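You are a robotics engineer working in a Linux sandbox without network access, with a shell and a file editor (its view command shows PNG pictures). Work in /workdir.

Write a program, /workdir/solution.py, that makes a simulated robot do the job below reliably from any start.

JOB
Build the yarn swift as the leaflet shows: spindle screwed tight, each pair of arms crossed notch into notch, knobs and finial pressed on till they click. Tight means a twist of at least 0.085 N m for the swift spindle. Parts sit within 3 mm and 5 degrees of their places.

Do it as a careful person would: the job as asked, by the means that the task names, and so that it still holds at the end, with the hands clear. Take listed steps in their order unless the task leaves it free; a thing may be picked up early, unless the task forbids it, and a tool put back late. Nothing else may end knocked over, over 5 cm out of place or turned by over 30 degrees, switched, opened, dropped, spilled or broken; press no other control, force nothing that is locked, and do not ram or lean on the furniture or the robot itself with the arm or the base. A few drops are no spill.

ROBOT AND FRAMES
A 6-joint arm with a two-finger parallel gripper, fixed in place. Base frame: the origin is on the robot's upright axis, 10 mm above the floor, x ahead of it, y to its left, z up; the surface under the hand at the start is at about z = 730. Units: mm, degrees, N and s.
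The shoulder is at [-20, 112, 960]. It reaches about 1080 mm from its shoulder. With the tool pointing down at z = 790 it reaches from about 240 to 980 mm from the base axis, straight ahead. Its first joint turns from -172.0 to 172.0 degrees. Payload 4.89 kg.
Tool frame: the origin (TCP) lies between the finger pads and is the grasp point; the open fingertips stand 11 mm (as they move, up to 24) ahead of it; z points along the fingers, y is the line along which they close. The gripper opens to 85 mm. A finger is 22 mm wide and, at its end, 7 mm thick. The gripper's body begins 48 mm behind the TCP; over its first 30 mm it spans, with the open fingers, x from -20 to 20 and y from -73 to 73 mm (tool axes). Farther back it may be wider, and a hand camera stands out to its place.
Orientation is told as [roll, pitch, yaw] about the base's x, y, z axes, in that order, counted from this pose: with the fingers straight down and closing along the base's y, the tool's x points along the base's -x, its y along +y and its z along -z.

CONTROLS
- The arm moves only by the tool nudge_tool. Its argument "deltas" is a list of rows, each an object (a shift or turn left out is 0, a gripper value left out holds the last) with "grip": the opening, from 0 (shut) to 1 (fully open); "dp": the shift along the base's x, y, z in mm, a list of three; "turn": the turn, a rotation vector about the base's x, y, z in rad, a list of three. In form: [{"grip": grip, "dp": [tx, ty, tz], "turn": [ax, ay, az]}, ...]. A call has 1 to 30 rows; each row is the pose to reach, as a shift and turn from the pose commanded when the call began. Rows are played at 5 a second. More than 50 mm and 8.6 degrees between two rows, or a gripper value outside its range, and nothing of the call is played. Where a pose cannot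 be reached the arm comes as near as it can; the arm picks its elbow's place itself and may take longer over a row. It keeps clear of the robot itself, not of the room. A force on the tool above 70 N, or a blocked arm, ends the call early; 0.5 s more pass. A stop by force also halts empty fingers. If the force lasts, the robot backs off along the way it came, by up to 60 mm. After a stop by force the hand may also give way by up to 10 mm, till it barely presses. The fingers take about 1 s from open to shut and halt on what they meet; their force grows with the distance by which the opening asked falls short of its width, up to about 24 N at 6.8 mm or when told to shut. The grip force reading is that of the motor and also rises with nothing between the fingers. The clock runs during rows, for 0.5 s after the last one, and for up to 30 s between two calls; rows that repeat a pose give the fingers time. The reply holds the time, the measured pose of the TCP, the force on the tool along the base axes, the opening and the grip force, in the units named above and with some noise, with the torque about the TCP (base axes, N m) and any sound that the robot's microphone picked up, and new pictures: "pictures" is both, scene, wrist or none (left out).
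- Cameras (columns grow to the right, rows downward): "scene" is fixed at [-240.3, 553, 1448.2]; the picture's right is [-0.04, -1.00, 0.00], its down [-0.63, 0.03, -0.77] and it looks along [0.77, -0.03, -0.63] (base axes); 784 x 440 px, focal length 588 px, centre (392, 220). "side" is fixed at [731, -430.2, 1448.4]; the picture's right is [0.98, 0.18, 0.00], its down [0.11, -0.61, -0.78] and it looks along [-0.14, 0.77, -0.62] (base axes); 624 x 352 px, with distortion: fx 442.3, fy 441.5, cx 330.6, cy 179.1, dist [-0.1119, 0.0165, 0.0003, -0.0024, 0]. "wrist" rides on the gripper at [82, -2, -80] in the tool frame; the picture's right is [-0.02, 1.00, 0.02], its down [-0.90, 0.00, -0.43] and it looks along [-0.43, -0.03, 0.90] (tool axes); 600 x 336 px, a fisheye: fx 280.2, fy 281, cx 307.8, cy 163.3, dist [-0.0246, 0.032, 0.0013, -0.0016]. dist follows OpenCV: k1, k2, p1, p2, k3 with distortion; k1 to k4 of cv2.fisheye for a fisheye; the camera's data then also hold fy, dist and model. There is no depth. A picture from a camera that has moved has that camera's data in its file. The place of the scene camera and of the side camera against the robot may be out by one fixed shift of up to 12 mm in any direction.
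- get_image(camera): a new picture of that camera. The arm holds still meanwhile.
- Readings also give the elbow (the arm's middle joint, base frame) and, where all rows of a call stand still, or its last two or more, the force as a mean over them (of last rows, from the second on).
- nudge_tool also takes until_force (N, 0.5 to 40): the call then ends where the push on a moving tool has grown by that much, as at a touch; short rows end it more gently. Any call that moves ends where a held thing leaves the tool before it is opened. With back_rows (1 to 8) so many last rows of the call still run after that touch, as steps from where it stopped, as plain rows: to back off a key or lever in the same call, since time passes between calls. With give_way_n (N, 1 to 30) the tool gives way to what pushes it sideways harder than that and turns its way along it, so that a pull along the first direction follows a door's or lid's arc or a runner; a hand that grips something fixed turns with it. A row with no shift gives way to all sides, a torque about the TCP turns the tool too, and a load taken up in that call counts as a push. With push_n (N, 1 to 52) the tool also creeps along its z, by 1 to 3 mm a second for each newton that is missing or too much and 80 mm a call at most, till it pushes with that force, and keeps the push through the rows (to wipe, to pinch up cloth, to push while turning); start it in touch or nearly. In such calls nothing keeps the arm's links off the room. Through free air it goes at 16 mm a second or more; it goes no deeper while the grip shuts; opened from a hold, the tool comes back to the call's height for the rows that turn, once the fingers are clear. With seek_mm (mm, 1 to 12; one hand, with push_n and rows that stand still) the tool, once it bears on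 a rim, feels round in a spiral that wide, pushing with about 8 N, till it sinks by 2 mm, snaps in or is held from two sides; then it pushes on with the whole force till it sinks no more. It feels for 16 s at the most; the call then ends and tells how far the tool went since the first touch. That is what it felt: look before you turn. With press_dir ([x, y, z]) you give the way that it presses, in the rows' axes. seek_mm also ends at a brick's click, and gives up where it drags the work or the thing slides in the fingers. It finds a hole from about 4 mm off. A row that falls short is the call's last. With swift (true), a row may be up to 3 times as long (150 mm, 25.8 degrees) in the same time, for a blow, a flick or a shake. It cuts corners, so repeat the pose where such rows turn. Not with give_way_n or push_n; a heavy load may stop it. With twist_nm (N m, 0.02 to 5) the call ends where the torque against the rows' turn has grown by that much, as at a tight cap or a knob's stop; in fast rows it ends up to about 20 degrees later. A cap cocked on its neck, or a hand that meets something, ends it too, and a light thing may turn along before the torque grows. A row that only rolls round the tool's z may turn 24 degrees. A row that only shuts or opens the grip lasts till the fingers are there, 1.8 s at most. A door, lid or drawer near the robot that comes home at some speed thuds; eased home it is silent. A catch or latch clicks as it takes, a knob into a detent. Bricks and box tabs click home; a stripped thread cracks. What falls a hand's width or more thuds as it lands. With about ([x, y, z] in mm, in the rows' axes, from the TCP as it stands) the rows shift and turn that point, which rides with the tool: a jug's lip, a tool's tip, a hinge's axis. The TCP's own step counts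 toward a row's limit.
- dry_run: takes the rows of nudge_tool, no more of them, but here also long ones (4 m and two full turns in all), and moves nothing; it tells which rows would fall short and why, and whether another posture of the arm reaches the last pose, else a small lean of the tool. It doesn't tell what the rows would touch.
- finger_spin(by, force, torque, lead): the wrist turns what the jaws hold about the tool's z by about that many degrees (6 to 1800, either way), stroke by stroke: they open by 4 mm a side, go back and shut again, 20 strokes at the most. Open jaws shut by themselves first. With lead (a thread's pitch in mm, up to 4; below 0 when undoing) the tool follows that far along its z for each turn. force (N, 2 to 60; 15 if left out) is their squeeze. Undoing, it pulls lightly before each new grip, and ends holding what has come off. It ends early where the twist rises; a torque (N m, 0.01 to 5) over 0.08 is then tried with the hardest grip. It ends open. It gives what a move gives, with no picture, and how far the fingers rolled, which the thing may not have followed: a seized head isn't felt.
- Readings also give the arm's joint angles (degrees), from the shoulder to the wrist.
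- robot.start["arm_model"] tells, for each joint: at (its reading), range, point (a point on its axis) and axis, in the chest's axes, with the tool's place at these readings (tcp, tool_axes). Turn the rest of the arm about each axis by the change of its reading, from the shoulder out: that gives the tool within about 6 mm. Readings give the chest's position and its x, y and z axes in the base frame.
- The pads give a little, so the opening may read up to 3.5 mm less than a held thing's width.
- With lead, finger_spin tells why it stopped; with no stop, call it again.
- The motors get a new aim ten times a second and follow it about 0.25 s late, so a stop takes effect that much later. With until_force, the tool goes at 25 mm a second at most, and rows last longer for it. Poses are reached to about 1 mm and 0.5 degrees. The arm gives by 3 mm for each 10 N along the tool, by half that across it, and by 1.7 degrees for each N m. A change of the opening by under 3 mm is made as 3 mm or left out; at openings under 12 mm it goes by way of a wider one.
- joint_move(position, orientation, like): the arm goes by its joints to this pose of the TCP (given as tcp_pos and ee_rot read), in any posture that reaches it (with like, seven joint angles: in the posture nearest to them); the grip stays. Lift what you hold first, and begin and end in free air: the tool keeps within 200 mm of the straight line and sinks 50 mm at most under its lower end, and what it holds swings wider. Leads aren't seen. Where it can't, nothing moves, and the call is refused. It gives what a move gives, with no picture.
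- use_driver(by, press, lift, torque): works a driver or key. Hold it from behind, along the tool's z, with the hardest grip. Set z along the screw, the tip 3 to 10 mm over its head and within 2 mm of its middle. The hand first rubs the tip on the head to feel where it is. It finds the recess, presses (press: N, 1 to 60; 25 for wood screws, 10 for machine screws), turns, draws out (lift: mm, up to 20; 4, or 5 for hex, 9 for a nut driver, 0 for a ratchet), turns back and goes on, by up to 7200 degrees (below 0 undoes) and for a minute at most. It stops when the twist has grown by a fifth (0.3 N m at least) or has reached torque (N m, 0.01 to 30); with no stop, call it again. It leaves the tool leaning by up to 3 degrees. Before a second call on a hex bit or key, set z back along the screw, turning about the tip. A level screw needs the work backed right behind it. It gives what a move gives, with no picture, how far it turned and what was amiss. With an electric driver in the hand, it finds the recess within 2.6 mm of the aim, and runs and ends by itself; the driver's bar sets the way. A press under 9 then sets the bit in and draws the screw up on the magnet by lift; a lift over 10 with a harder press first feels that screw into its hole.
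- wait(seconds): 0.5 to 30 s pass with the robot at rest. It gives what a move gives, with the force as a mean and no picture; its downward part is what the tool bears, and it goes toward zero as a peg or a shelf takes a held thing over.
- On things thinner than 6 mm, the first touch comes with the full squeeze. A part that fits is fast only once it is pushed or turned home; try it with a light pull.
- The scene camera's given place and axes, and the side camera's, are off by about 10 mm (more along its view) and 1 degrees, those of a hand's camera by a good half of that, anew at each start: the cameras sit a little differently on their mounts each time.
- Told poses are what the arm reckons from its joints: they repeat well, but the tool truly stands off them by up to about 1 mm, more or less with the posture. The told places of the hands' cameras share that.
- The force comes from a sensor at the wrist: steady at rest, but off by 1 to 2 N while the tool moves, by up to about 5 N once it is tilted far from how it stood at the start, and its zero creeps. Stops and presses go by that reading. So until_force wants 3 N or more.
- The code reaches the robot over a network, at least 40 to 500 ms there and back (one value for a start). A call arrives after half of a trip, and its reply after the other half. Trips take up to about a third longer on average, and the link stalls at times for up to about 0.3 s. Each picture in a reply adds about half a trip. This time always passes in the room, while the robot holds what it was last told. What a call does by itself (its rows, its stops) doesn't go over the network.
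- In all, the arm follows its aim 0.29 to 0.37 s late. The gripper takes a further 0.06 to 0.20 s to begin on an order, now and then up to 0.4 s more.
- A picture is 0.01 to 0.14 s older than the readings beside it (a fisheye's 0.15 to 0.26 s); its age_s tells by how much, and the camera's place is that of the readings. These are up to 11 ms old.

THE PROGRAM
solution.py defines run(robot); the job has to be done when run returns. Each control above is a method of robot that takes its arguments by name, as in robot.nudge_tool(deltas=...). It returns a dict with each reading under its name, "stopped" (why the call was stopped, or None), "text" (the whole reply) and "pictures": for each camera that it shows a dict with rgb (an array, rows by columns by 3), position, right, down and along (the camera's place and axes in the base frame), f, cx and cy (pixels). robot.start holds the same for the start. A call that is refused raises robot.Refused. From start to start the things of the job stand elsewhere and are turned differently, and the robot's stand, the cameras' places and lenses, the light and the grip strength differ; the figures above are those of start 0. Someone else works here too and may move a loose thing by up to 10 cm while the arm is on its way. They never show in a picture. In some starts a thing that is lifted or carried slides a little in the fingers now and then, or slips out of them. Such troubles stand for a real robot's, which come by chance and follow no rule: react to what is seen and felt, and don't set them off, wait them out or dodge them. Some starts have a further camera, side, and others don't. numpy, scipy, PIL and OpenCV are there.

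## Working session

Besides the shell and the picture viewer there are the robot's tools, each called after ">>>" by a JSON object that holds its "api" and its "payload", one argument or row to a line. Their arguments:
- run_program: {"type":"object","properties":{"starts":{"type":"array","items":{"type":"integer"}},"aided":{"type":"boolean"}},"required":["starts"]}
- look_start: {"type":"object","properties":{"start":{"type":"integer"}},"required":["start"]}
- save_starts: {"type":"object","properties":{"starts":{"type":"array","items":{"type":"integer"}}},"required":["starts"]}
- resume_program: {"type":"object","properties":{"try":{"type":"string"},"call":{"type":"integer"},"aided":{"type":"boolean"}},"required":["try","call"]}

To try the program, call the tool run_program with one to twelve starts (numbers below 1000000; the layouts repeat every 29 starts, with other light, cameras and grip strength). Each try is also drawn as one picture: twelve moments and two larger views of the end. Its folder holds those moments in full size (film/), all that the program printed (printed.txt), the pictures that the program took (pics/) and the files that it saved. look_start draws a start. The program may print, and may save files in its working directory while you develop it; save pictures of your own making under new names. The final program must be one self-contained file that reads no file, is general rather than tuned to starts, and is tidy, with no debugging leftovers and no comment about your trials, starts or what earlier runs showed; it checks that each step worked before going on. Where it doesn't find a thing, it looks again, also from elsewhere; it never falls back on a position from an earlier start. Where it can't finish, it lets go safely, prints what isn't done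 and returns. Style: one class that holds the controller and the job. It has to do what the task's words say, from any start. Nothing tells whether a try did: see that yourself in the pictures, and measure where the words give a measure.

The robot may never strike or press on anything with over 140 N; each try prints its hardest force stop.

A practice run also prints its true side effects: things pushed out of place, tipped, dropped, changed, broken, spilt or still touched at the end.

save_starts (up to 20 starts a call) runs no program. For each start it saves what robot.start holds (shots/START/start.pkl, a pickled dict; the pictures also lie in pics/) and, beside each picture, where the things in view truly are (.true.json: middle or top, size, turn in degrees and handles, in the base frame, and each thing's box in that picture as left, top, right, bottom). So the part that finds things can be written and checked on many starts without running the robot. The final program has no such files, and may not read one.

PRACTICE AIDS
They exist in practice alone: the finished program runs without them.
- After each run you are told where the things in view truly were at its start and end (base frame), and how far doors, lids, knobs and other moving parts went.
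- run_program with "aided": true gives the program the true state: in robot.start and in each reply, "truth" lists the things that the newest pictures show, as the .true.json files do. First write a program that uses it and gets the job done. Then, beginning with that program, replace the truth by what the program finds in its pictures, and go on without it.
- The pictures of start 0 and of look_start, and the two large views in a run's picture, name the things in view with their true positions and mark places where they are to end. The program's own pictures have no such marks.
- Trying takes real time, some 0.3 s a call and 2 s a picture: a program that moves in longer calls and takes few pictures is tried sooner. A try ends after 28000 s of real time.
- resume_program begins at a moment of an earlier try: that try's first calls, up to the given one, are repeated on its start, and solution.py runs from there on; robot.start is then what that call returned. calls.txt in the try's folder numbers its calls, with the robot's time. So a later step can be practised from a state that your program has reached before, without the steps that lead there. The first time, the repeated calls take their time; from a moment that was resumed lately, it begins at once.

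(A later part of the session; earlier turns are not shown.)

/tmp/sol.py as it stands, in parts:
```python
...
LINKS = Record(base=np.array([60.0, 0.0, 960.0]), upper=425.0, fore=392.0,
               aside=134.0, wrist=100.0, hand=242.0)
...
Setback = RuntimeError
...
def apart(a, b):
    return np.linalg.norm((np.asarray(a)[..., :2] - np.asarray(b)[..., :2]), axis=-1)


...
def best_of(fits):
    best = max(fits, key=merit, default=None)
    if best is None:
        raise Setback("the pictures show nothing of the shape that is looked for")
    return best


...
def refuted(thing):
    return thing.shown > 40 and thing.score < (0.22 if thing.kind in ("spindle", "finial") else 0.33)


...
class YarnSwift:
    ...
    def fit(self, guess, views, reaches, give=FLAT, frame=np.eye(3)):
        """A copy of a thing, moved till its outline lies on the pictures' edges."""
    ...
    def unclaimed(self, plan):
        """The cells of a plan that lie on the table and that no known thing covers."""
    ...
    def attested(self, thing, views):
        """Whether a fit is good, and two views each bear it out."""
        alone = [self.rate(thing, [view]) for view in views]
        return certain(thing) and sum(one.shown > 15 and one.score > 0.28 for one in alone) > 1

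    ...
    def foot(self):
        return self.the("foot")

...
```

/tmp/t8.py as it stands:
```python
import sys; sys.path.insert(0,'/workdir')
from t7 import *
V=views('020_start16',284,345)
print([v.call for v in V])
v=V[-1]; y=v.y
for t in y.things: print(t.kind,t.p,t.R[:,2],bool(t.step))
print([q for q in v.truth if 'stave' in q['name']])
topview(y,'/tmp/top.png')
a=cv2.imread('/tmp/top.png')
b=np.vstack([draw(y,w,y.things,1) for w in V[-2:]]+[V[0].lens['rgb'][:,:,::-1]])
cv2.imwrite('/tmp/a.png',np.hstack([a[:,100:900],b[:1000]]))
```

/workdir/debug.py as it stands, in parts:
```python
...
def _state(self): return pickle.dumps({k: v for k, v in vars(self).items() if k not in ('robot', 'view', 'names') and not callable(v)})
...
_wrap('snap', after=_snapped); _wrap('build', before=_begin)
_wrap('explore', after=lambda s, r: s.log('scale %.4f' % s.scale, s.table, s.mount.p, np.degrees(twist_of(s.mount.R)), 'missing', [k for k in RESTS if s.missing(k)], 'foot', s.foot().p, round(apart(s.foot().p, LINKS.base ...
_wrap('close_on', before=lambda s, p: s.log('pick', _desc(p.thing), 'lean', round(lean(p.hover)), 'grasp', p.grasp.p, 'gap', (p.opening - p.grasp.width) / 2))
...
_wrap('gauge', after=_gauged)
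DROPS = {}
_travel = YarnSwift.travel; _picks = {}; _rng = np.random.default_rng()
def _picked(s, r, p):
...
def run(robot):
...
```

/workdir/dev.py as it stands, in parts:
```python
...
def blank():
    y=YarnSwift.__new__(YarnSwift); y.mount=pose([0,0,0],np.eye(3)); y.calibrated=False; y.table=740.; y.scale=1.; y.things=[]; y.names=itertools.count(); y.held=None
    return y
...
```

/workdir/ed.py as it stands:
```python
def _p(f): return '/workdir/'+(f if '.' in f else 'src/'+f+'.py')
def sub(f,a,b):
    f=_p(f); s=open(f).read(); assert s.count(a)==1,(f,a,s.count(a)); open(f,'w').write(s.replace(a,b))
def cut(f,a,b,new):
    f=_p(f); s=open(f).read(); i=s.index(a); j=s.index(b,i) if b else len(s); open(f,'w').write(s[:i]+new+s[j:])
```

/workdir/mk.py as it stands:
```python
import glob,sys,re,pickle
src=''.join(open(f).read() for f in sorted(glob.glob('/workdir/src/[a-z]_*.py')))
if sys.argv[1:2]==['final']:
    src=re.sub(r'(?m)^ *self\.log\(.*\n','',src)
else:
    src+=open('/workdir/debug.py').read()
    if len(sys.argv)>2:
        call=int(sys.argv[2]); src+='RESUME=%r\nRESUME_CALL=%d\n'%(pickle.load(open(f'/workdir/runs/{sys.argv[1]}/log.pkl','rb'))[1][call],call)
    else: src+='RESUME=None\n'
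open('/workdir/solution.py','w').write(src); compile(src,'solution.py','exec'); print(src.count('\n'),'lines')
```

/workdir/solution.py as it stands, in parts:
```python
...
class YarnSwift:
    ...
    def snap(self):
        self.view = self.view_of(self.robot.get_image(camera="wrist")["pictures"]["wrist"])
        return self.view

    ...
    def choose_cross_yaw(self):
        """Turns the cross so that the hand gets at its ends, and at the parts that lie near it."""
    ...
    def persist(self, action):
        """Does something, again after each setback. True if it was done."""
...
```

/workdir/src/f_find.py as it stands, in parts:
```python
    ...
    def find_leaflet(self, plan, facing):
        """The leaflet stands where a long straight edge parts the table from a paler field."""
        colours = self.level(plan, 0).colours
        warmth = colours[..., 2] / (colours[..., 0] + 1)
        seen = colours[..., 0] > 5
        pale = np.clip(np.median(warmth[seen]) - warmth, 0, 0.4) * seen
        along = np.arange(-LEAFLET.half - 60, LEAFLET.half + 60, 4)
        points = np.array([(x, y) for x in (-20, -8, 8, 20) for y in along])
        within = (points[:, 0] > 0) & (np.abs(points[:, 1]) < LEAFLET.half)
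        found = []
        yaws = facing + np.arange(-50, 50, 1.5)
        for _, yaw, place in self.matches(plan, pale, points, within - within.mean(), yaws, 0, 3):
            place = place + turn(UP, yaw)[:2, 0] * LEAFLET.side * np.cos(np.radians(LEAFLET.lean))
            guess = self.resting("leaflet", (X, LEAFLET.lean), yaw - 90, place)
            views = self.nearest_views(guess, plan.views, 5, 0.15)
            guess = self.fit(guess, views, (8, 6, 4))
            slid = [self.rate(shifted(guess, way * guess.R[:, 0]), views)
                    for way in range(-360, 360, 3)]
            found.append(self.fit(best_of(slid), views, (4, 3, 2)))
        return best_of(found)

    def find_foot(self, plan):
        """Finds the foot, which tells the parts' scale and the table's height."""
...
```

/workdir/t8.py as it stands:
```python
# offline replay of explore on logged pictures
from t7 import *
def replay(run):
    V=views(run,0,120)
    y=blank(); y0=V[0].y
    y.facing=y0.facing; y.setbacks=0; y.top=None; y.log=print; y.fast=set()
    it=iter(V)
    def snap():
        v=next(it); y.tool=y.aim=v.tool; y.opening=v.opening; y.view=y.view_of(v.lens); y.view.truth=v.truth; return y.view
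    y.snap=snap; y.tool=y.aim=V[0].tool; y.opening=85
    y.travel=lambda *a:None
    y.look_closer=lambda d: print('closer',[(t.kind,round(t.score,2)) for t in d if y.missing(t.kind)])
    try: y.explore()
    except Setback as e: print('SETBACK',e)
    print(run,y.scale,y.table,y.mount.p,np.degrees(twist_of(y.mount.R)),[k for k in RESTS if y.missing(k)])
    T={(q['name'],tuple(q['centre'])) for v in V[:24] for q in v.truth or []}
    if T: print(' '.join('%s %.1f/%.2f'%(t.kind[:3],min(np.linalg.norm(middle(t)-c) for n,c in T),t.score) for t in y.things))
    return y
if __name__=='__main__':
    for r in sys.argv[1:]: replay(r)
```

View /tmp/a.png

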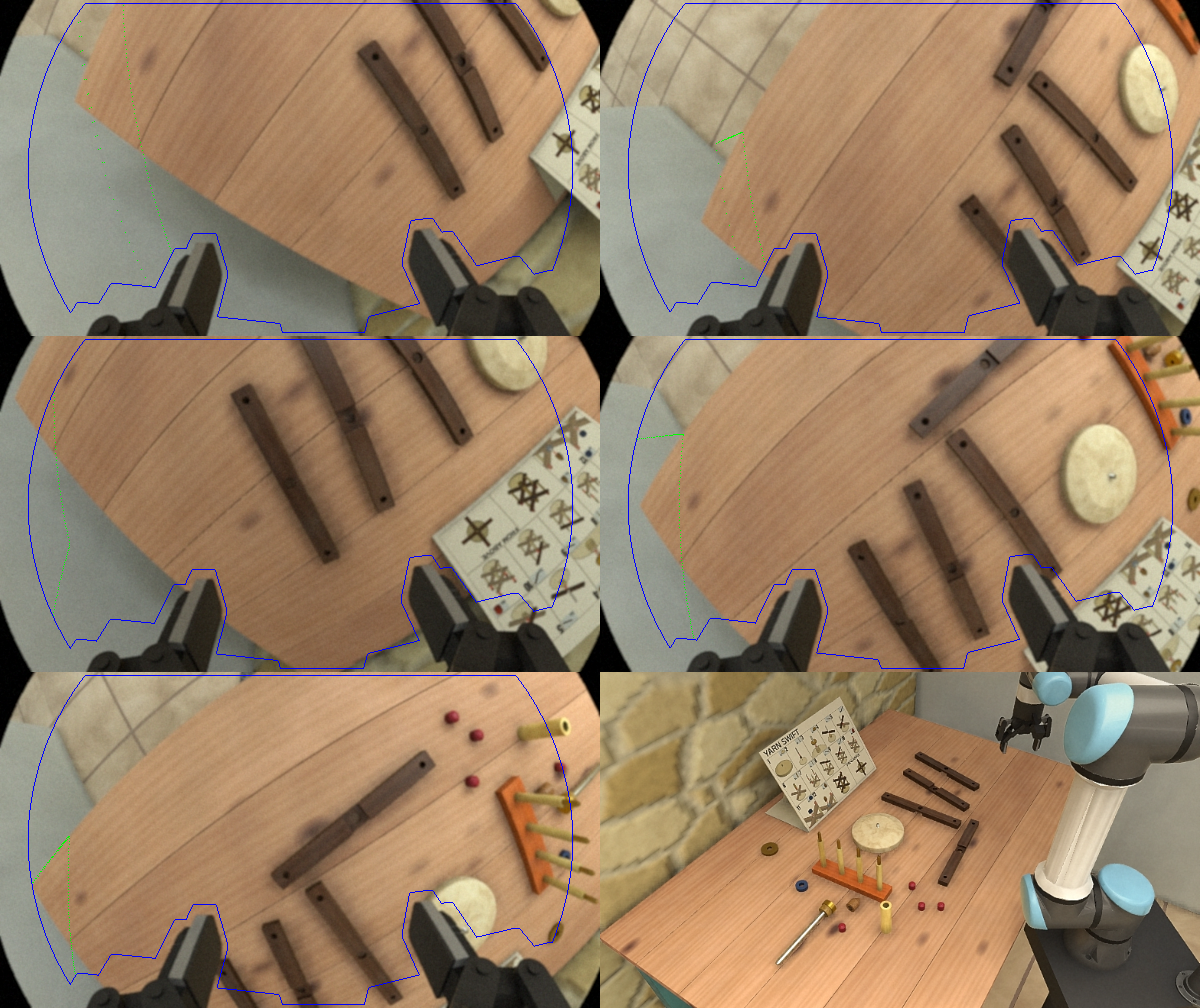

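```bash
cd /workdir && ls shots | tr '\n' ' '; ls shots/0 shots/0/pics; python3 - <<'EOF'
import cv2,glob,numpy as np,os
S=sorted(int(s) for s in os.listdir('/workdir/shots') if s.isdigit())
ims=[]
for s in S:
    f=glob.glob(f'/workdir/shots/{s}/pics/*scene.png')[0]; im=cv2.resize(cv2.imread(f),(314,176),interpolation=cv2.INTER_AREA); cv2.putText(im,str(s),(3,16),0,.6,(255,255,255),2); ims.append(im)
while len(ims)%5: ims.append(ims[0]*0)
cv2.imwrite('/tmp/a.png',np.vstack([np.hstack(ims[i:i+5]) for i in range(0,len(ims),5)]))
EOF
```

```text
0 1 10 11 12 13 14 15 16 17 18 19 2 20 21 22 23 24 25 26 27 28 3 4 5 6 7 8 9 shots/0:
pics
start.pkl

shots/0/pics:
000_scene.json
000_scene.png
000_scene.true.json
000_side.json
000_side.png
000_side.true.json
000_wrist.json
000_wrist.png
000_wrist.true.json
```

View /tmp/a.png

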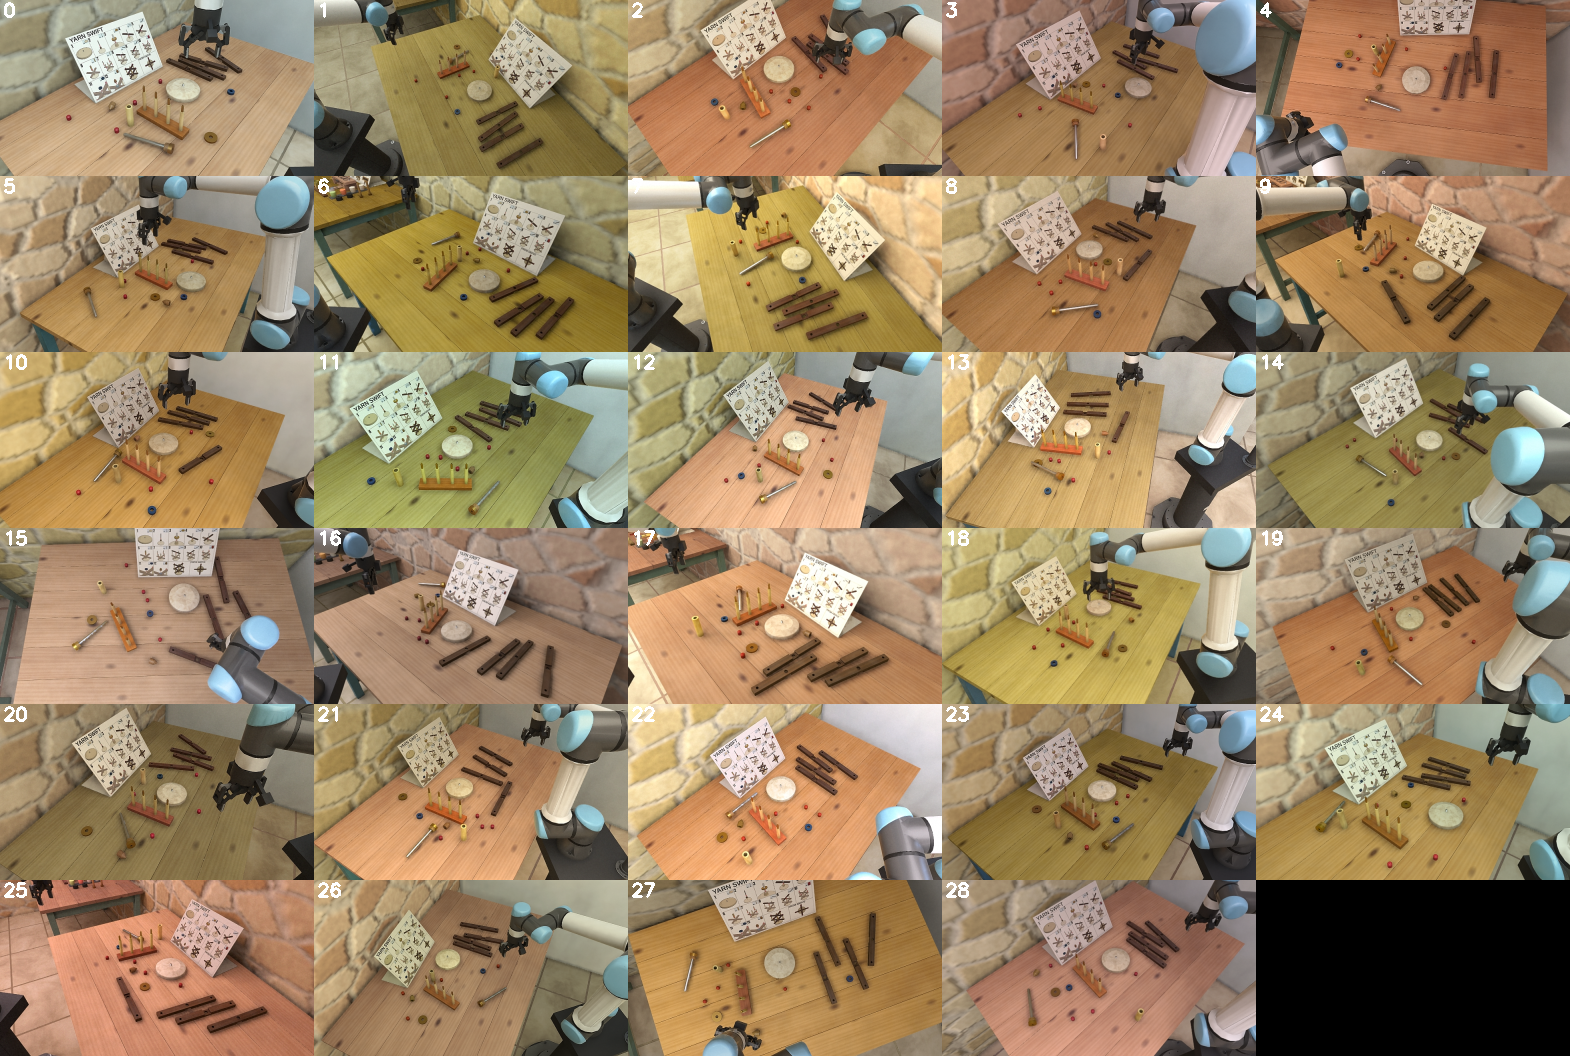

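```bash
cd /workdir && cat > /tmp/e.py <<'EOF'
import sys; sys.path.insert(0,'/workdir')
from ed import *
sub('f_find','''        seen = colours[..., 0] > 5
        pale''','''        seen = (colours[..., 0] > 5) & ndimage.binary_erosion(self.unclaimed(plan), iterations=10)
        pale''')
sub('f_find','''within - within.mean(), yaws, 0, 3):''','''within - within.mean(), yaws, 0, 4):''')
sub('f_find','''            found.append(self.fit(best_of(slid), views, (4, 3, 2)))
        return best_of(found)''','''            found.append(self.fit(best_of(slid), views, (4, 3, 2)))
        if refuted(best_of(found)) and self.setbacks < 2:
            raise Setback("the leaflet was not found")
        return best_of(found)''')
sub('debug.py',"""'foot', s.foot().p, round(apart(s.foot().p, LINKS.base))))""","""'foot', s.foot().p, round(apart(s.foot().p, LINKS.base)), ' '.join('%s%.2f' % (t.kind[:2], t.score) for t in s.things)))""")
EOF
python3 /tmp/e.py; export OMP_NUM_THREADS=1 OPENBLAS_NUM_THREADS=1; (python3 t8.py 024_start17 024_start21 020_start11 020_start14 > /tmp/o1 2>&1 &  python3 t8.py 020_start16 020_start2 020_start3 020_start5 > /tmp/o2 2>&1; wait); cat /tmp/o1 /tmp/o2 | grep -o -E "lea [0-9./]*|SETB.*|Error.*"; sed -n 1,40p t4.py; cat src/j_prop.py
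```

```text
lea 254.7/0.67
lea 318.5/0.59
lea 258.8/0.62
lea 272.1/0.78
lea 221.1/0.72
lea 243.9/0.63
lea 209.6/0.79
lea 220.2/0.75
from dev import *
ims=[]
for st in map(int,sys.argv[1:]):
    y=blank(); V=load(y,f'009_start{st}'); t0=time.time()
    b0=bearing(V[2].tool.p); c=polar(b0,680,0)
    y.top=y.find_top(y.plan_of(V,c,700)); print(np.round(cv2.minAreaRect(np.float32(y.top))[1]),end=' ')
    f=y.find_foot(y.plan_of(V,c,700)); y.things.append(f); y.calibrate([f],V,(5,4,3,2,2))
    y.search(y.plan_of(V,c,700),('rack','arm')); y.calibrated=True; y.calibrate(y.things,V,(4,3,2,2))
    plan=y.plan_of(V,c,700); y.things.append(y.find_leaflet(plan,b0)); y.search(plan)
    print(st,round(time.time()-t0),round(y.scale,3),round(y.table,1),' '.join('%s%.2f'%(t.kind[:2],t.score) for t in y.things),[k for k in RESTS if y.missing(k)])
    pickle.dump((y.things,y.mount,y.scale,y.table,y.top),open(f'/tmp/all{st}.pkl','wb'))
    for t in y.all_of('finial'):
        v=y.nearest_views(t,V,1,.3)[0]; u=project(v,middle(t))*2
        ims.append(cv2.getRectSubPix(draw(y,v,[t],2),(160,160),(float(u[0]),float(u[1]))))
mont(ims,6,'v/a%s.png'%sys.argv[1])

    # Pressing the knobs on. The cage rocks on its spindle under a push, so that the upper arm pries
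    # knobs off; each end is therefore turned over a prop of rack, collar and finial first.

    def stacked(self, kind):
        """The part of a kind that stands on the rack, as a list."""
        return [thing for thing in self.loose(kind) for spot in self.racked(kind)
                if upright(thing) and np.linalg.norm(middle(thing) - middle(spot)) < 8]

    def slide_plan(self, rack, goals):
        """The best way to take the rack and to slide it to one of the (cost, pose) goals."""
        riders = {thing.name for thing in self.stacked("collar") + self.stacked("finial")}
        cloud = cloud_of([thing for thing in self.others(rack) if thing.name not in riders])

        def judge_goal(grasp, goal):
            path = straight(rack, goal, 12)
            gaps = [gap_to(moved(rack, at), cloud) for at in [rack] + path]
            if min(gaps) < min(6, gaps[0] - 1, max(gaps[-1] - 1, 0)):
                return NOTHING
            poses = [compose(at, grasp) for at in path + straight(goal, shifted(goal, 60 * UP), 20)]
            return max(map(strain, poses)) + 3 * self.tightness(poses, 70, cloud), goal

        def judge(grasp):
            cost, plan = self.pick_plan(rack, grasp, 10, cloud_of(self.others(rack)))
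            if plan:
                on_rack = compose(inverse(rack), compose(plan.thing, grasp))
                further, plan.place = cheapest(goals, partial(judge_goal, on_rack))
                cost += further
            return cost, plan

        return cheapest(grasps(rack), judge)[1]

    def drag(self, poses, follow):
        """Takes what the fingers hold through poses and lets go; follow is told where that began."""
        start = self.tool
        try:
            blocked = self.play([shifted(to, 1.5 * UP) for to in [self.aim] + poses] + poses[-1:] * 2, touch=10)
        finally:
            follow(start)
        self.grip(self.opening + RELEASE + 2)
        self.rise(35)
        if blocked:
            raise Setback("something stood in the way")

    def slide_rack(self, goals):
        """Slides the rack over the table, with what is stacked on it."""
        def follow(start):
            rotation = turn(UP, heading(self.tool.R[:, 1]) - heading(start.R[:, 1]))
            for thing in load:
                self.note(shifted(spun(thing, rotation, start.p), (self.tool.p - start.p) * [1, 1, 0]))

        rack = self.the("rack")
        load, plan = [rack] + self.stacked("collar") + self.stacked("finial"), self.slide_plan(rack, goals)
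        if plan is None:
            raise Setback("the rack has no free way")
        self.close_on(plan)
        grasp = compose(inverse(rack), self.aim)
        self.drag([compose(at, grasp) for at in straight(rack, plan.place, 5)], follow)

    def turn_cage(self, degrees):
        """Turns the cage by the knob, or the stave's tip, that stays nearest to the robot."""
        def follow(start):
            self.spin_swift(wrap(heading(self.tool.p - axis) - heading(start.p - axis)))

        def carried(point, by):
            return axis + turn(UP, by) @ (point - axis)

        if abs(degrees) < 3:
            return
        axis, goal = self.axis(), self.cross_yaw + degrees
        handle = min(self.built("stave") + self.built("knob"),
                     key=lambda part: apart(carried(part.p, degrees / 2), LINKS.base) - part.p[2] / 10)
        tool = self.hover_over(handle, 5 if handle.kind == "knob" else 136, 36.0)
        if self.glide(tool, 3, touch=6):
            raise Setback(f"the fingers met something over the {handle.kind}")
        self.grip(0)
        turns = np.linspace(0, goal - self.cross_yaw, 3 + int(abs(degrees) / 3.5))
        self.drag([pose(carried(tool.p, by), tool.R) for by in turns], follow)

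    def stack_prop(self):
        """Stands the collar on an end of the rack, and the finial on the collar."""
        self.return_rack()
        self.choose(self.the("rack"))
        if not self.stacked("collar"):
            spots = sorted(self.racked("collar"), key=lambda spot: apart(spot.p, self.axis()))
            self.transfer(spots[self.setbacks // 3 % 2])
        collar = self.choose(self.the("collar"))
        if not self.stacked("collar"):
            raise Setback("the collar does not lie on the rack")
        spot = self.racked("finial")[0]
        self.transfer(shifted(spot, (collar.p - spot.p) * [1, 1, 0]))

    def transfer(self, place):
        self.fetch(place, 30)
        self.set_down([place])

    def set_prop(self):
        """Brings the prop under the path of the lower arms' ends, and returns its heading from the axis."""
        for _ in range(4):
            tip = self.choose(self.the("finial")).p if self.stacked("finial") else None
            if not self.stacked("finial"):
                self.stack_prop()
                continue
            rack, axis, goals = self.the("rack"), self.axis(), []
            self.log("prop", apart(tip, axis) / self.scale, (tip[2] - self.table) / self.scale)
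            if abs(apart(tip, axis) - PROP_REACH * self.scale) < 4:
                return heading(tip - axis)
            for toward in range(0, 360, 12):
                target = axis + turn(UP, toward) @ X * PROP_REACH * self.scale
                reach = fingertips_at(target + 240 * self.scale * UP)[0]
                for slant in range(-72, 73, 12):
                    degrees = wrap(toward + slant - heading(rack.p - tip))
                    goal = shifted(spun(rack, turn(UP, degrees), tip), (target - tip) * [1, 1, 0])
                    if self.inset(goal.p) > RACK.half:
                        goals.append((reach + apart(goal.p, rack.p) / 200 + abs(degrees) / 120, goal))
            self.rack_home = self.rack_home or rack
            self.slide_rack(goals)
        raise Setback("the prop does not stand under the arms")

    def press_knobs(self):
        def lag(knob):
            return wrap(toward - heading(knob.p - self.axis()))

        if self.held:
            self.put_aside()
        if self.setbacks:
            self.review(self.built("spindle")[0], 260)
        toward = self.set_prop()
        for _ in range(14):
            slack = [knob for knob in self.built("knob") if knob.name not in self.fast]
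            if not slack:
                return self.turn_cage(wrap(self.roomy_yaw - self.cross_yaw, 90))
            knob = min(slack, key=lambda thing: abs(lag(thing)))
            if abs(lag(knob)) > 3:
                self.turn_cage(np.clip(lag(knob), -100, 100))
            else:
                self.press(knob)
        raise Setback("the cage does not turn to the prop")

    def return_rack(self):
        for _ in range(4):
            rack = self.rack_home and self.choose(self.rack_home)
            if not rack:
                return
            home = max(twins(self.rack_home), key=lambda twin: twin.R[:, 0] @ rack.R[:, 0])
            if apart(rack.p, home.p) < 8 and angle(rack.R[:, 0], home.R[:, 0]) < 5:
                self.rack_home = None
                return
            self.slide_rack([(0, home)])
        raise Setback("the rack is not back at its place")

    def clear_prop(self):
        """Slides the rack back to where it stood, and takes the finial off the collar."""
        if self.held:
            self.put_aside()
        self.return_rack()
        if self.stacked("finial"):
            finial = self.choose(self.the("finial"))
            self.stage(finial, self.staging_plan(finial)[1])
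```

```bash
cd /workdir && sed -i 's/y.held=None$/y.held=None; y.setbacks=0/' dev.py && export OMP_NUM_THREADS=1 OPENBLAS_NUM_THREADS=1; (python3 t4.py 1 6 10 13 > /tmp/o1 2>&1 &  python3 t4.py 18 19 22 > /tmp/o2 2>&1; wait); cat /tmp/o1 /tmp/o2
python3 - <<'EOF'
import sys; sys.path.insert(0,'/workdir')
from ed import *
sub('debug.py','''        y.run()
''','''        if ONLY_EXPLORE:
            y.persist(y.explore); y.cross_yaw = y.roomy_yaw = y.choose_cross_yaw(); _STATES[y.calls] = _state(y); y.snap()
        else: y.run()
''')
sub('debug.py','DROPS = {}\n','DROPS = {}; ONLY_EXPLORE = 0\n')
EOF
python3 mk.py; echo "ONLY_EXPLORE=1; LIMIT=200" >> solution.py
```

```text
[1042. 1420.] 1 29 0.917 749.6 fo0.69 ra0.80 ar0.80 ar0.80 ar0.77 ar0.77 le0.71 sp0.68 sl0.81 st0.78 st0.74 st0.72 st0.67 ri0.83 co0.76 kn0.77 kn0.76 kn0.75 kn0.71 fi0.48 []
[ 932. 1412.] 6 30 0.956 740.8 fo0.48 ra0.79 ar0.80 ar0.79 ar0.79 ar0.79 le0.75 sp0.59 sl0.77 st0.79 st0.78 st0.76 st0.72 ri0.77 co0.78 kn0.83 kn0.81 kn0.81 kn0.78 fi0.80 []
[1055. 1391.] 10 32 1.003 728.6 fo0.43 ra0.74 ar0.77 ar0.76 ar0.71 ar0.62 le0.63 sp0.54 sl0.71 st0.78 st0.76 st0.74 st0.71 ri0.76 co0.79 kn0.82 kn0.79 kn0.76 kn0.74 fi0.68 []
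[ 945. 1416.] 13 34 1.066 743.6 fo0.66 ra0.85 ar0.86 ar0.83 ar0.81 ar0.75 le0.68 sp0.74 sl0.80 st0.81 st0.77 st0.75 st0.70 ri0.84 co0.86 kn0.90 kn0.90 kn0.90 kn0.87 fi0.77 []
[1015. 1434.] 18 29 0.954 744.5 fo0.47 ra0.61 ar0.84 ar0.82 ar0.81 ar0.81 le0.67 sp0.67 sl0.78 st0.78 st0.75 st0.75 st0.72 ri0.79 co0.76 kn0.85 kn0.85 kn0.82 kn0.80 fi0.73 []
[ 937. 1416.] 19 30 0.987 747.1 fo0.62 ra0.69 ar0.81 ar0.78 ar0.77 ar0.76 le0.70 sp0.58 sl0.85 st0.83 st0.80 st0.78 st0.75 ri0.82 co0.84 kn0.91 kn0.85 kn0.84 kn0.83 fi0.72 []
[ 920. 1396.] 22 32 1.069 740.2 fo0.60 ra0.67 ar0.79 ar0.77 ar0.76 ar0.74 le0.74 sp0.50 sl0.82 st0.79 st0.78 st0.74 st0.74 ri0.81 co0.73 kn0.76 kn0.74 kn0.71 kn0.67 fi0.79 []
2092 lines
```

>>> {"api": "run_program", "payload": {
  "starts": [33,36,38,41,44,49,52,53,54,55,57,35]
}}

```text
start 33: the program ran to its end; ended at 180 s after 51 calls; force stops 0; side effects: none; picture: runs/025_start33/film.png
truly, at the start (base frame, mm): 
truly, at the end (base frame, mm):

start 36: the program ran to its end; ended at 190 s after 51 calls; force stops 0; side effects: none; picture: runs/025_start36/film.png
truly, at the start (base frame, mm): 
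truly, at the end (base frame, mm):

start 38: the program ran to its end; ended at 163 s after 51 calls; force stops 0; side effects: none; picture: runs/025_start38/film.png
truly, at the start (base frame, mm): 
truly, at the end (base frame, mm):

start 41: the program ran to its end; ended at 183 s after 51 calls; force stops 0; side effects: none; picture: runs/025_start41/film.png
truly, at the start (base frame, mm): 
truly, at the end (base frame, mm):

start 44: the program ran to its end; ended at 166 s after 51 calls; force stops 0; side effects: none; picture: runs/025_start44/film.png
truly, at the start (base frame, mm): 
truly, at the end (base frame, mm):

start 49: the program ran to its end; ended at 183 s after 51 calls; force stops 0; side effects: none; picture: runs/025_start49/film.png
truly, at the start (base frame, mm): 
truly, at the end (base frame, mm):

start 52: the program ran to its end; ended at 172 s after 51 calls; force stops 0; side effects: none; picture: runs/025_start52/film.png
truly, at the start (base frame, mm): 
truly, at the end (base frame, mm):

start 53: the program ran to its end; ended at 187 s after 51 calls; force stops 0; side effects: none; picture: runs/025_start53/film.png
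truly, at the start (base frame, mm): 
truly, at the end (base frame, mm):

start 54: the program ran to its end; ended at 167 s after 51 calls; force stops 0; side effects: none; picture: runs/025_start54/film.png
truly, at the start (base frame, mm): 
truly, at the end (base frame, mm):

start 55: the program ran to its end; ended at 169 s after 51 calls; force stops 0; side effects: none; picture: runs/025_start55/film.png
truly, at the start (base frame, mm): 
truly, at the end (base frame, mm):

start 57: the program ran to its end; ended at 171 s after 51 calls; force stops 0; side effects: none; picture: runs/025_start57/film.png
truly, at the start (base frame, mm): 
truly, at the end (base frame, mm):

start 35: the program ran to its end; ended at 170 s after 52 calls; force stops 0; side effects: none; picture: runs/025_start35/film.png
truly, at the start (base frame, mm): 
truly, at the end (base frame, mm):
```

```bash
cd /workdir; for d in runs/025_*; do echo -n "$d "; cat $d/log.txt | cut -c1-330 | tr '\n' ' '; echo; done; cat t5.py
```

```text
runs/025_start33 [50] close foot 0.74 [50] scale 0.9504 748.84 [ 8.55 -4.61  1.24] [-0.54  0.03 -0.2 ] missing [] foot [494.12 551.16 748.85] 702 fo0.45 ar0.78 ar0.76 ar0.75 ar0.74 ri0.81 co0.66 kn0.77 kn0.72 kn0.71 kn0.62 le0.73 ra0.82 sp0.59 sl0.64 st0.77 st0.71 st0.70 st0.62 fi0.75 
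runs/025_start35 [51] close foot 0.71 [51] scale 0.9588 738.05 [0.43 1.6  4.19] [ 0.76 -0.21 -0.41] missing [] foot [634.54 370.23 738.08] 683 fo0.39 ar0.75 ar0.74 ar0.73 ar0.72 ri0.80 co0.73 kn0.70 kn0.63 kn0.61 kn0.58 le0.71 ra0.81 sp0.52 sl0.79 st0.78 st0.77 st0.75 st0.73 fi0.77 
runs/025_start36 [50] close foot 0.73 [50] scale 1.0633 741.7 [10.69 -0.86 -0.25] [-0.3  -0.16 -0.3 ] missing [] foot [564.96 619.5  741.7 ] 799 fo0.56 ar0.79 ar0.77 ar0.68 ar0.68 ri0.85 co0.78 kn0.85 kn0.85 kn0.84 kn0.83 le0.65 ra0.81 sp0.66 sl0.86 st0.79 st0.76 st0.75 st0.74 fi0.76 
runs/025_start38 [50] close foot 0.69 [50] scale 1.0798 743.51 [ 0.11  0.89 -8.11] [ 0.16  0.05 -0.95] missing [] foot [605.69 577.22 743.54] 794 fo0.37 ar0.71 ar0.70 ar0.66 ar0.62 ri0.76 co0.74 kn0.82 kn0.78 kn0.77 kn0.74 le0.54 ra0.66 sp0.61 sl0.88 st0.80 st0.75 st0.73 st0.71 fi0.81 
runs/025_start41 [50] close foot 0.71 [50] scale 0.9889 739.82 [ 0.93 -1.29 -9.69] [-0.05  0.27  0.3 ] missing [] foot [560.1  500.08 739.84] 707 fo0.42 ar0.76 ar0.75 ar0.74 ar0.70 ri0.71 co0.71 kn0.80 kn0.76 kn0.76 kn0.75 le0.69 ra0.82 sp0.55 sl0.71 st0.76 st0.74 st0.71 st0.70 fi0.67 
runs/025_start44 [50] close foot 0.75 [50] scale 1.0069 745.27 [ 1.43  1.83 -9.67] [0.01 0.26 0.06] missing [] foot [752.55 464.61 745.27] 834 fo0.52 ar0.76 ar0.72 ar0.65 ar0.65 ri0.74 co0.67 kn0.74 kn0.71 kn0.70 kn0.69 le0.60 ra0.67 sp0.70 sl0.80 st0.82 st0.79 st0.75 st0.73 fi0.81 
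runs/025_start49 [50] close foot 0.75 [50] scale 0.9912 736.95 [ 1.66  4.99 -5.87] [-0.18  0.3   0.05] missing [] foot [601.13 453.74 736.97] 706 fo0.54 ar0.81 ar0.80 ar0.78 ar0.78 ri0.89 co0.81 kn0.86 kn0.83 kn0.83 kn0.81 le0.70 ra0.84 sp0.52 sl0.68 st0.84 st0.84 st0.81 st0.79 fi0.82 
runs/025_start52 [50] close foot 0.73 [50] scale 1.0706 739.24 [4.04 7.28 8.11] [ 0.03  0.07 -0.17] missing [] foot [581.67 515.89 739.23] 734 fo0.61 ar0.69 ar0.69 ar0.67 ar0.65 ri0.81 co0.70 kn0.67 kn0.66 kn0.64 kn0.62 le0.69 ra0.79 sp0.65 sl0.79 st0.81 st0.76 st0.74 st0.74 fi0.67 
runs/025_start53 [50] close foot 0.73 [50] scale 1.0202 734.74 [ 0.19  0.09 -3.4 ] [-0.09  0.04 -0.56] missing [] foot [430.39 359.78 734.75] 516 fo0.54 ar0.80 ar0.79 ar0.78 ar0.77 ri0.86 co0.82 kn0.88 kn0.87 kn0.87 kn0.84 le0.75 ra0.76 sp0.62 sl0.80 st0.86 st0.84 st0.84 st0.81 fi0.74 
runs/025_start54 [50] close foot 0.76 [50] scale 1.0184 733.7 [ 6.73  3.3  -5.79] [ 0.18  0.37 -0.49] missing [] foot [777.2  480.01 733.7 ] 863 fo0.72 ar0.80 ar0.79 ar0.65 ar0.61 ri0.81 co0.78 kn0.83 kn0.80 kn0.80 kn0.78 le0.57 ra0.78 sp0.52 sl0.80 st0.85 st0.83 st0.80 st0.80 fi0.65 
runs/025_start55 [50] close foot 0.74 [50] scale 0.9885 735.62 [ 2.29  8.1  -1.95] [0.17 0.12 0.14] missing [] foot [724.02 558.31 735.64] 868 fo0.56 ar0.80 ar0.75 ar0.73 ar0.66 ri0.85 co0.78 kn0.87 kn0.84 kn0.84 kn0.78 le0.58 ra0.76 sp0.55 sl0.81 st0.82 st0.79 st0.79 st0.71 fi0.75 
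runs/025_start57 [50] close foot 0.72 [50] scale 1.0411 734.64 [-1.21  1.6  -0.24] [-0.03  0.11  0.17] missing [] foot [483.48 519.14 734.65] 670 fo0.49 ar0.69 ar0.68 ar0.66 ar0.62 ri0.79 co0.72 kn0.76 kn0.74 kn0.72 kn0.67 le0.69 ra0.80 sp0.60 sl0.81 st0.72 st0.71 st0.66 st0.66 fi0.58 
# offline planning rehearsal (no physics, perfect vision)
from t7 import *
def ghost(y,out):
    y.log=lambda *a:0; y.sounds=[]; y.rack_home=None; y.setbacks=0
    if not isinstance(getattr(y,'fast',None),set): y.fast=set()
    y.force=np.zeros(3); y.robot=Record(Refused=KeyError)
    cam=compose(inverse(y.view.tool),y.view)
    def play(poses,opening=None,touch=None):
        y.aim=y.tool=poses[-1]
        if opening is not None: y.opening=opening or y.width
        return False
    def snap():
        v=moved(y.view,compose(y.tool,cam)); v.tool=y.tool; y.view=v; return v
    def rate(t,*a):
        t=moved(t,t); t.score=.8; t.shown=100; return t
    co=y.close_on
    def close_on(p):
        y.width=p.grasp.width
        out.append('%s:%d/%d%s'%(p.thing.kind[:2],lean(p.hover),lean(compose(getattr(p,'place',p.thing),p.grasp)),'' if p.opening-p.grasp.width>17 else 'g%.0f'%((p.opening-p.grasp.width)/2)))
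        t=co(p); y.width=0; return t
    def press(t):
        q=y.hover_over(t,bounds(t.kind)[1,2],0.); out.append('P%d'%lean(q)); y.fast.add(t.name); y.rise(25)
    def descend(place,beyond=1): y.glide(y.tool_for(place)); return 0
    def screw(s,b): y.fast.add(s.name); y.grip(45); y.rise(60)
    sr=y.slide_rack
    def slide_rack(g):
        a=y.the('rack'); sr(g); b=y.the('rack'); out.append('slid%d/%d'%(apart(a.p,b.p),angle(a.R[:,0],b.R[:,0])))
    dr=y.drag
    def drag(poses,follow):
        worst=max(map(strain,poses))
        if worst>1.2: out.append('strain%.1f'%worst)
        dr(poses,follow)
    sh=y.shove
    def shove(t): out.append('SHOVE'); sh(t)
    y.width=0
    vars(y).update(play=play,snap=snap,rate=rate,fit=rate,update=lambda*a:0,gauge=lambda*a:0,settle=lambda*a:0,has_slid=lambda:False,close_on=close_on,press=press,descend=descend,screw=screw,slide_rack=slide_rack,drag=drag,shove=shove)
def layout(st):
    if isinstance(st,str):
        L,S=pickle.load(open(f'/workdir/runs/{st}/log.pkl','rb')); c=min(S); y=state(st,c); y.view=views(st,c-3,c)[-1]; return y
    y=blank(); y.things,y.mount,y.scale,y.table,y.top=pickle.load(open(f'/tmp/all{st}.pkl','rb')); y.calibrated=True; V=load(y,f'009_start{st}'); y.names=itertools.count(10000)
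    for t in y.things: t.step=None
    y.facing=bearing(V[2].tool.p); y.view=V[-1]; y.aim=y.tool
    if y.missing('finial'): y.note(y.resting('finial',(Y,90),0,polar(y.facing+35,700,0)))
    return y
if __name__=='__main__':
  for st in sys.argv[1:]:
    y=layout(int(st) if st.isdigit() else st); out=[]; ghost(y,out); t0=time.time()
    y.cross_yaw=y.roomy_yaw=y.choose_cross_yaw(); out.append('r%d yaw %d (%ds)'%(apart(y.foot().p,LINKS.base),y.cross_yaw-bearing(y.foot().p),time.time()-t0))
    try:
        for s in STEPS:
            if s.kind=='collar':
                out.append('|'); y.press_knobs(); y.clear_prop(); out.append('|')
            y.build(s)
        y.withdraw()
    except Setback as e: out.append('FAIL '+str(e)); topview(y,f'/tmp/fail{st}.png')
    print(st,round(time.time()-t0),*out,flush=True)
```

```bash
cd /workdir && export OMP_NUM_THREADS=1 OPENBLAS_NUM_THREADS=1; (timeout 570 python3 t5.py 025_start54 025_start33 025_start35 025_start36 025_start38 025_start41 > /tmp/o1 2>&1 &  timeout 570 python3 t5.py 025_start55 025_start44 025_start49 025_start52 025_start53 025_start57 > /tmp/o2 2>&1; wait); cat /tmp/o1 /tmp/o2
```

```text
025_start54 24 r863 yaw 36 (7s) sp:49/46 sp:0/0 ri:33/34 ar:0/0 ar:0/0 sl:23/24 st:24/24 st:0/0 st:0/0 st:23/24 ar:0/0 ar:24/24 kn:24/24 kn:12/12 kn:0/0 kn:24/24 | co:12/12 fi:0/0 fi:44/46 ra:0/0 slid73/7 P0 P0 P0 P0 ra:0/0 slid73/7 fi:0/0 | co:11/12 fi:12/12 P12
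025_start33 36 r701 yaw 0 (8s) sp:47/45 sp:0/0 ri:33/34 ar:0/0 ar:0/0 sl:0/0 st:0/0 st:0/0 st:0/0 st:11/12 ar:0/0 ar:0/0 kn:0/0 kn:11/12 kn:0/0 kn:34/34 | co:0/0 fi:19/20 fi:36/54 ra:11/11 slid63/37 P0 P0 P0 P0 ra:11/11 slid63/37 fi:0/0 | co:0/0 fi:0/0 P0
025_start35 28 r683 yaw -45 (10s) sp:39/54 sp:0/0 ri:33/34 ar:0/0 ar:12/11 sl:0/0 st:0/0 st:0/0 st:0/0 st:0/0 ar:0/0 ar:0/0 kn:11/12 kn:0/0 kn:11/12 kn:0/0 | co:12/12 fi:52/38 ra:0/0 slid61/13 P0 P0 P0 P0 ra:0/0 slid61/13 fi:0/0 | co:0/0 fi:0/0 P0
025_start36 27 r799 yaw 9 (9s) sp:39/54 sp:0/0 ri:33/34 ar:0/0g5 ar:0/0g4 sl:11/12 st:12/12 st:0/0 st:0/0 st:0/0 ar:0/0 ar:0/0 kn:24/24 kn:0/0 kn:0/0 SHOVE FAIL the hand can't get at the knob
025_start38 10 r794 yaw -45 (5s) sp:39/54 sp:0/0 ri:0/0 ri:0/0 ri:0/0 ri:0/0 ri:0/0 FAIL no grasp suits the ring
025_start41 17 r707 yaw -27 (4s) sp:39/54 sp:0/0 ri:34/34 ar:0/0 ar:0/0 sl:0/0 st:0/0 st:0/0 st:0/0 st:0/0 ar:0/0 ar:0/0 kn:0/0 kn:0/0 kn:11/12 kn:24/24 | co:12/12 SHOVE FAIL the hand can't get at the finial
025_start55 28 r867 yaw -36 (8s) sp:47/46 sp:0/0 ri:33/34 ar:0/0 ar:0/0g4 sl:11/11 st:24/24 st:0/0 st:23/24 st:0/0 ar:0/0 ar:0/0 kn:24/24 kn:0/0 kn:24/24 kn:34/34 | co:12/12 fi:19/20 fi:44/46 ra:0/0 slid120/1 P0 P0 P0 P0 ra:0/0 slid120/1 fi:0/0 | co:12/12 fi:12/12 P12
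025_start44 12 r833 yaw 0 (2s) sp:39/54 sp:0/0 ri:33/34 ar:12/12 ar:0/0 sl:11/12 st:23/24 st:0/0 st:0/0 st:0/0 ar:0/0 ar:0/0 kn:24/24 kn:0/0 kn:12/12 SHOVE FAIL the hand can't get at the knob
025_start49 25 r706 yaw -36 (9s) sp:3/3 sp:47/46 sp:0/0 ri:33/34 ar:0/0 ar:0/0 sl:0/0 st:0/0 st:0/0 st:0/0 st:0/0 ar:12/12 ar:0/0 kn:0/0 kn:0/0 kn:11/12 SHOVE FAIL the hand can't get at the knob
025_start52 28 r733 yaw -36 (11s) sp:47/45 sp:0/0 ri:23/24 ri:34/34 ar:0/0 ar:0/0g4 sl:11/11 st:0/0 st:0/0 st:0/0 st:0/0 ar:0/0 ar:0/0 kn:0/0 kn:0/0 kn:12/12 kn:0/0 | co:0/0 fi:37/54 ra:12/12 slid40/31 P0 P0 P0 P0 ra:12/12 slid40/31 fi:0/0 | co:0/0 fi:0/0 P0
025_start53 5 r516 yaw -45 (2s) sp:45/54 FAIL the hand has no free path
025_start57 28 r669 yaw -45 (6s) sp:16/16 sp:47/46 sp:0/0 ri:33/34 ar:0/0 ar:0/0 sl:0/0 st:0/0 st:0/0 st:0/0 st:0/0 ar:0/0g5 ar:0/0 kn:0/0 kn:0/0 kn:0/0 kn:34/34 | co:11/12 fi:29/18g2 fi:48/46g2 ra:12/12 slid42/34 P0 P0 P0 P0 ra:12/12 slid42/34 fi:11/12 | co:12/11 fi:0/0 P0
```

```bash
cd /workdir && cat > t14.py <<'EOF'
import cv2,sys,numpy as np
ims=[]
for s in sys.argv[1:]:
    im=cv2.imread(f'/tmp/fail{s}.png')[240:760,240:760].copy(); cv2.putText(im,s,(3,16),0,.6,(0,0,0),1); cv2.rectangle(im,(0,0),(519,519),(0,0,0)); ims.append(im)
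while len(ims)%3: ims.append(ims[0]*0)
cv2.imwrite('/tmp/a.png',np.vstack([np.hstack(ims[i:i+3]) for i in range(0,len(ims),3)]))
EOF
python3 t14.py 025_start{36,38,41,44,49,53}
```

```text
(no output)
```

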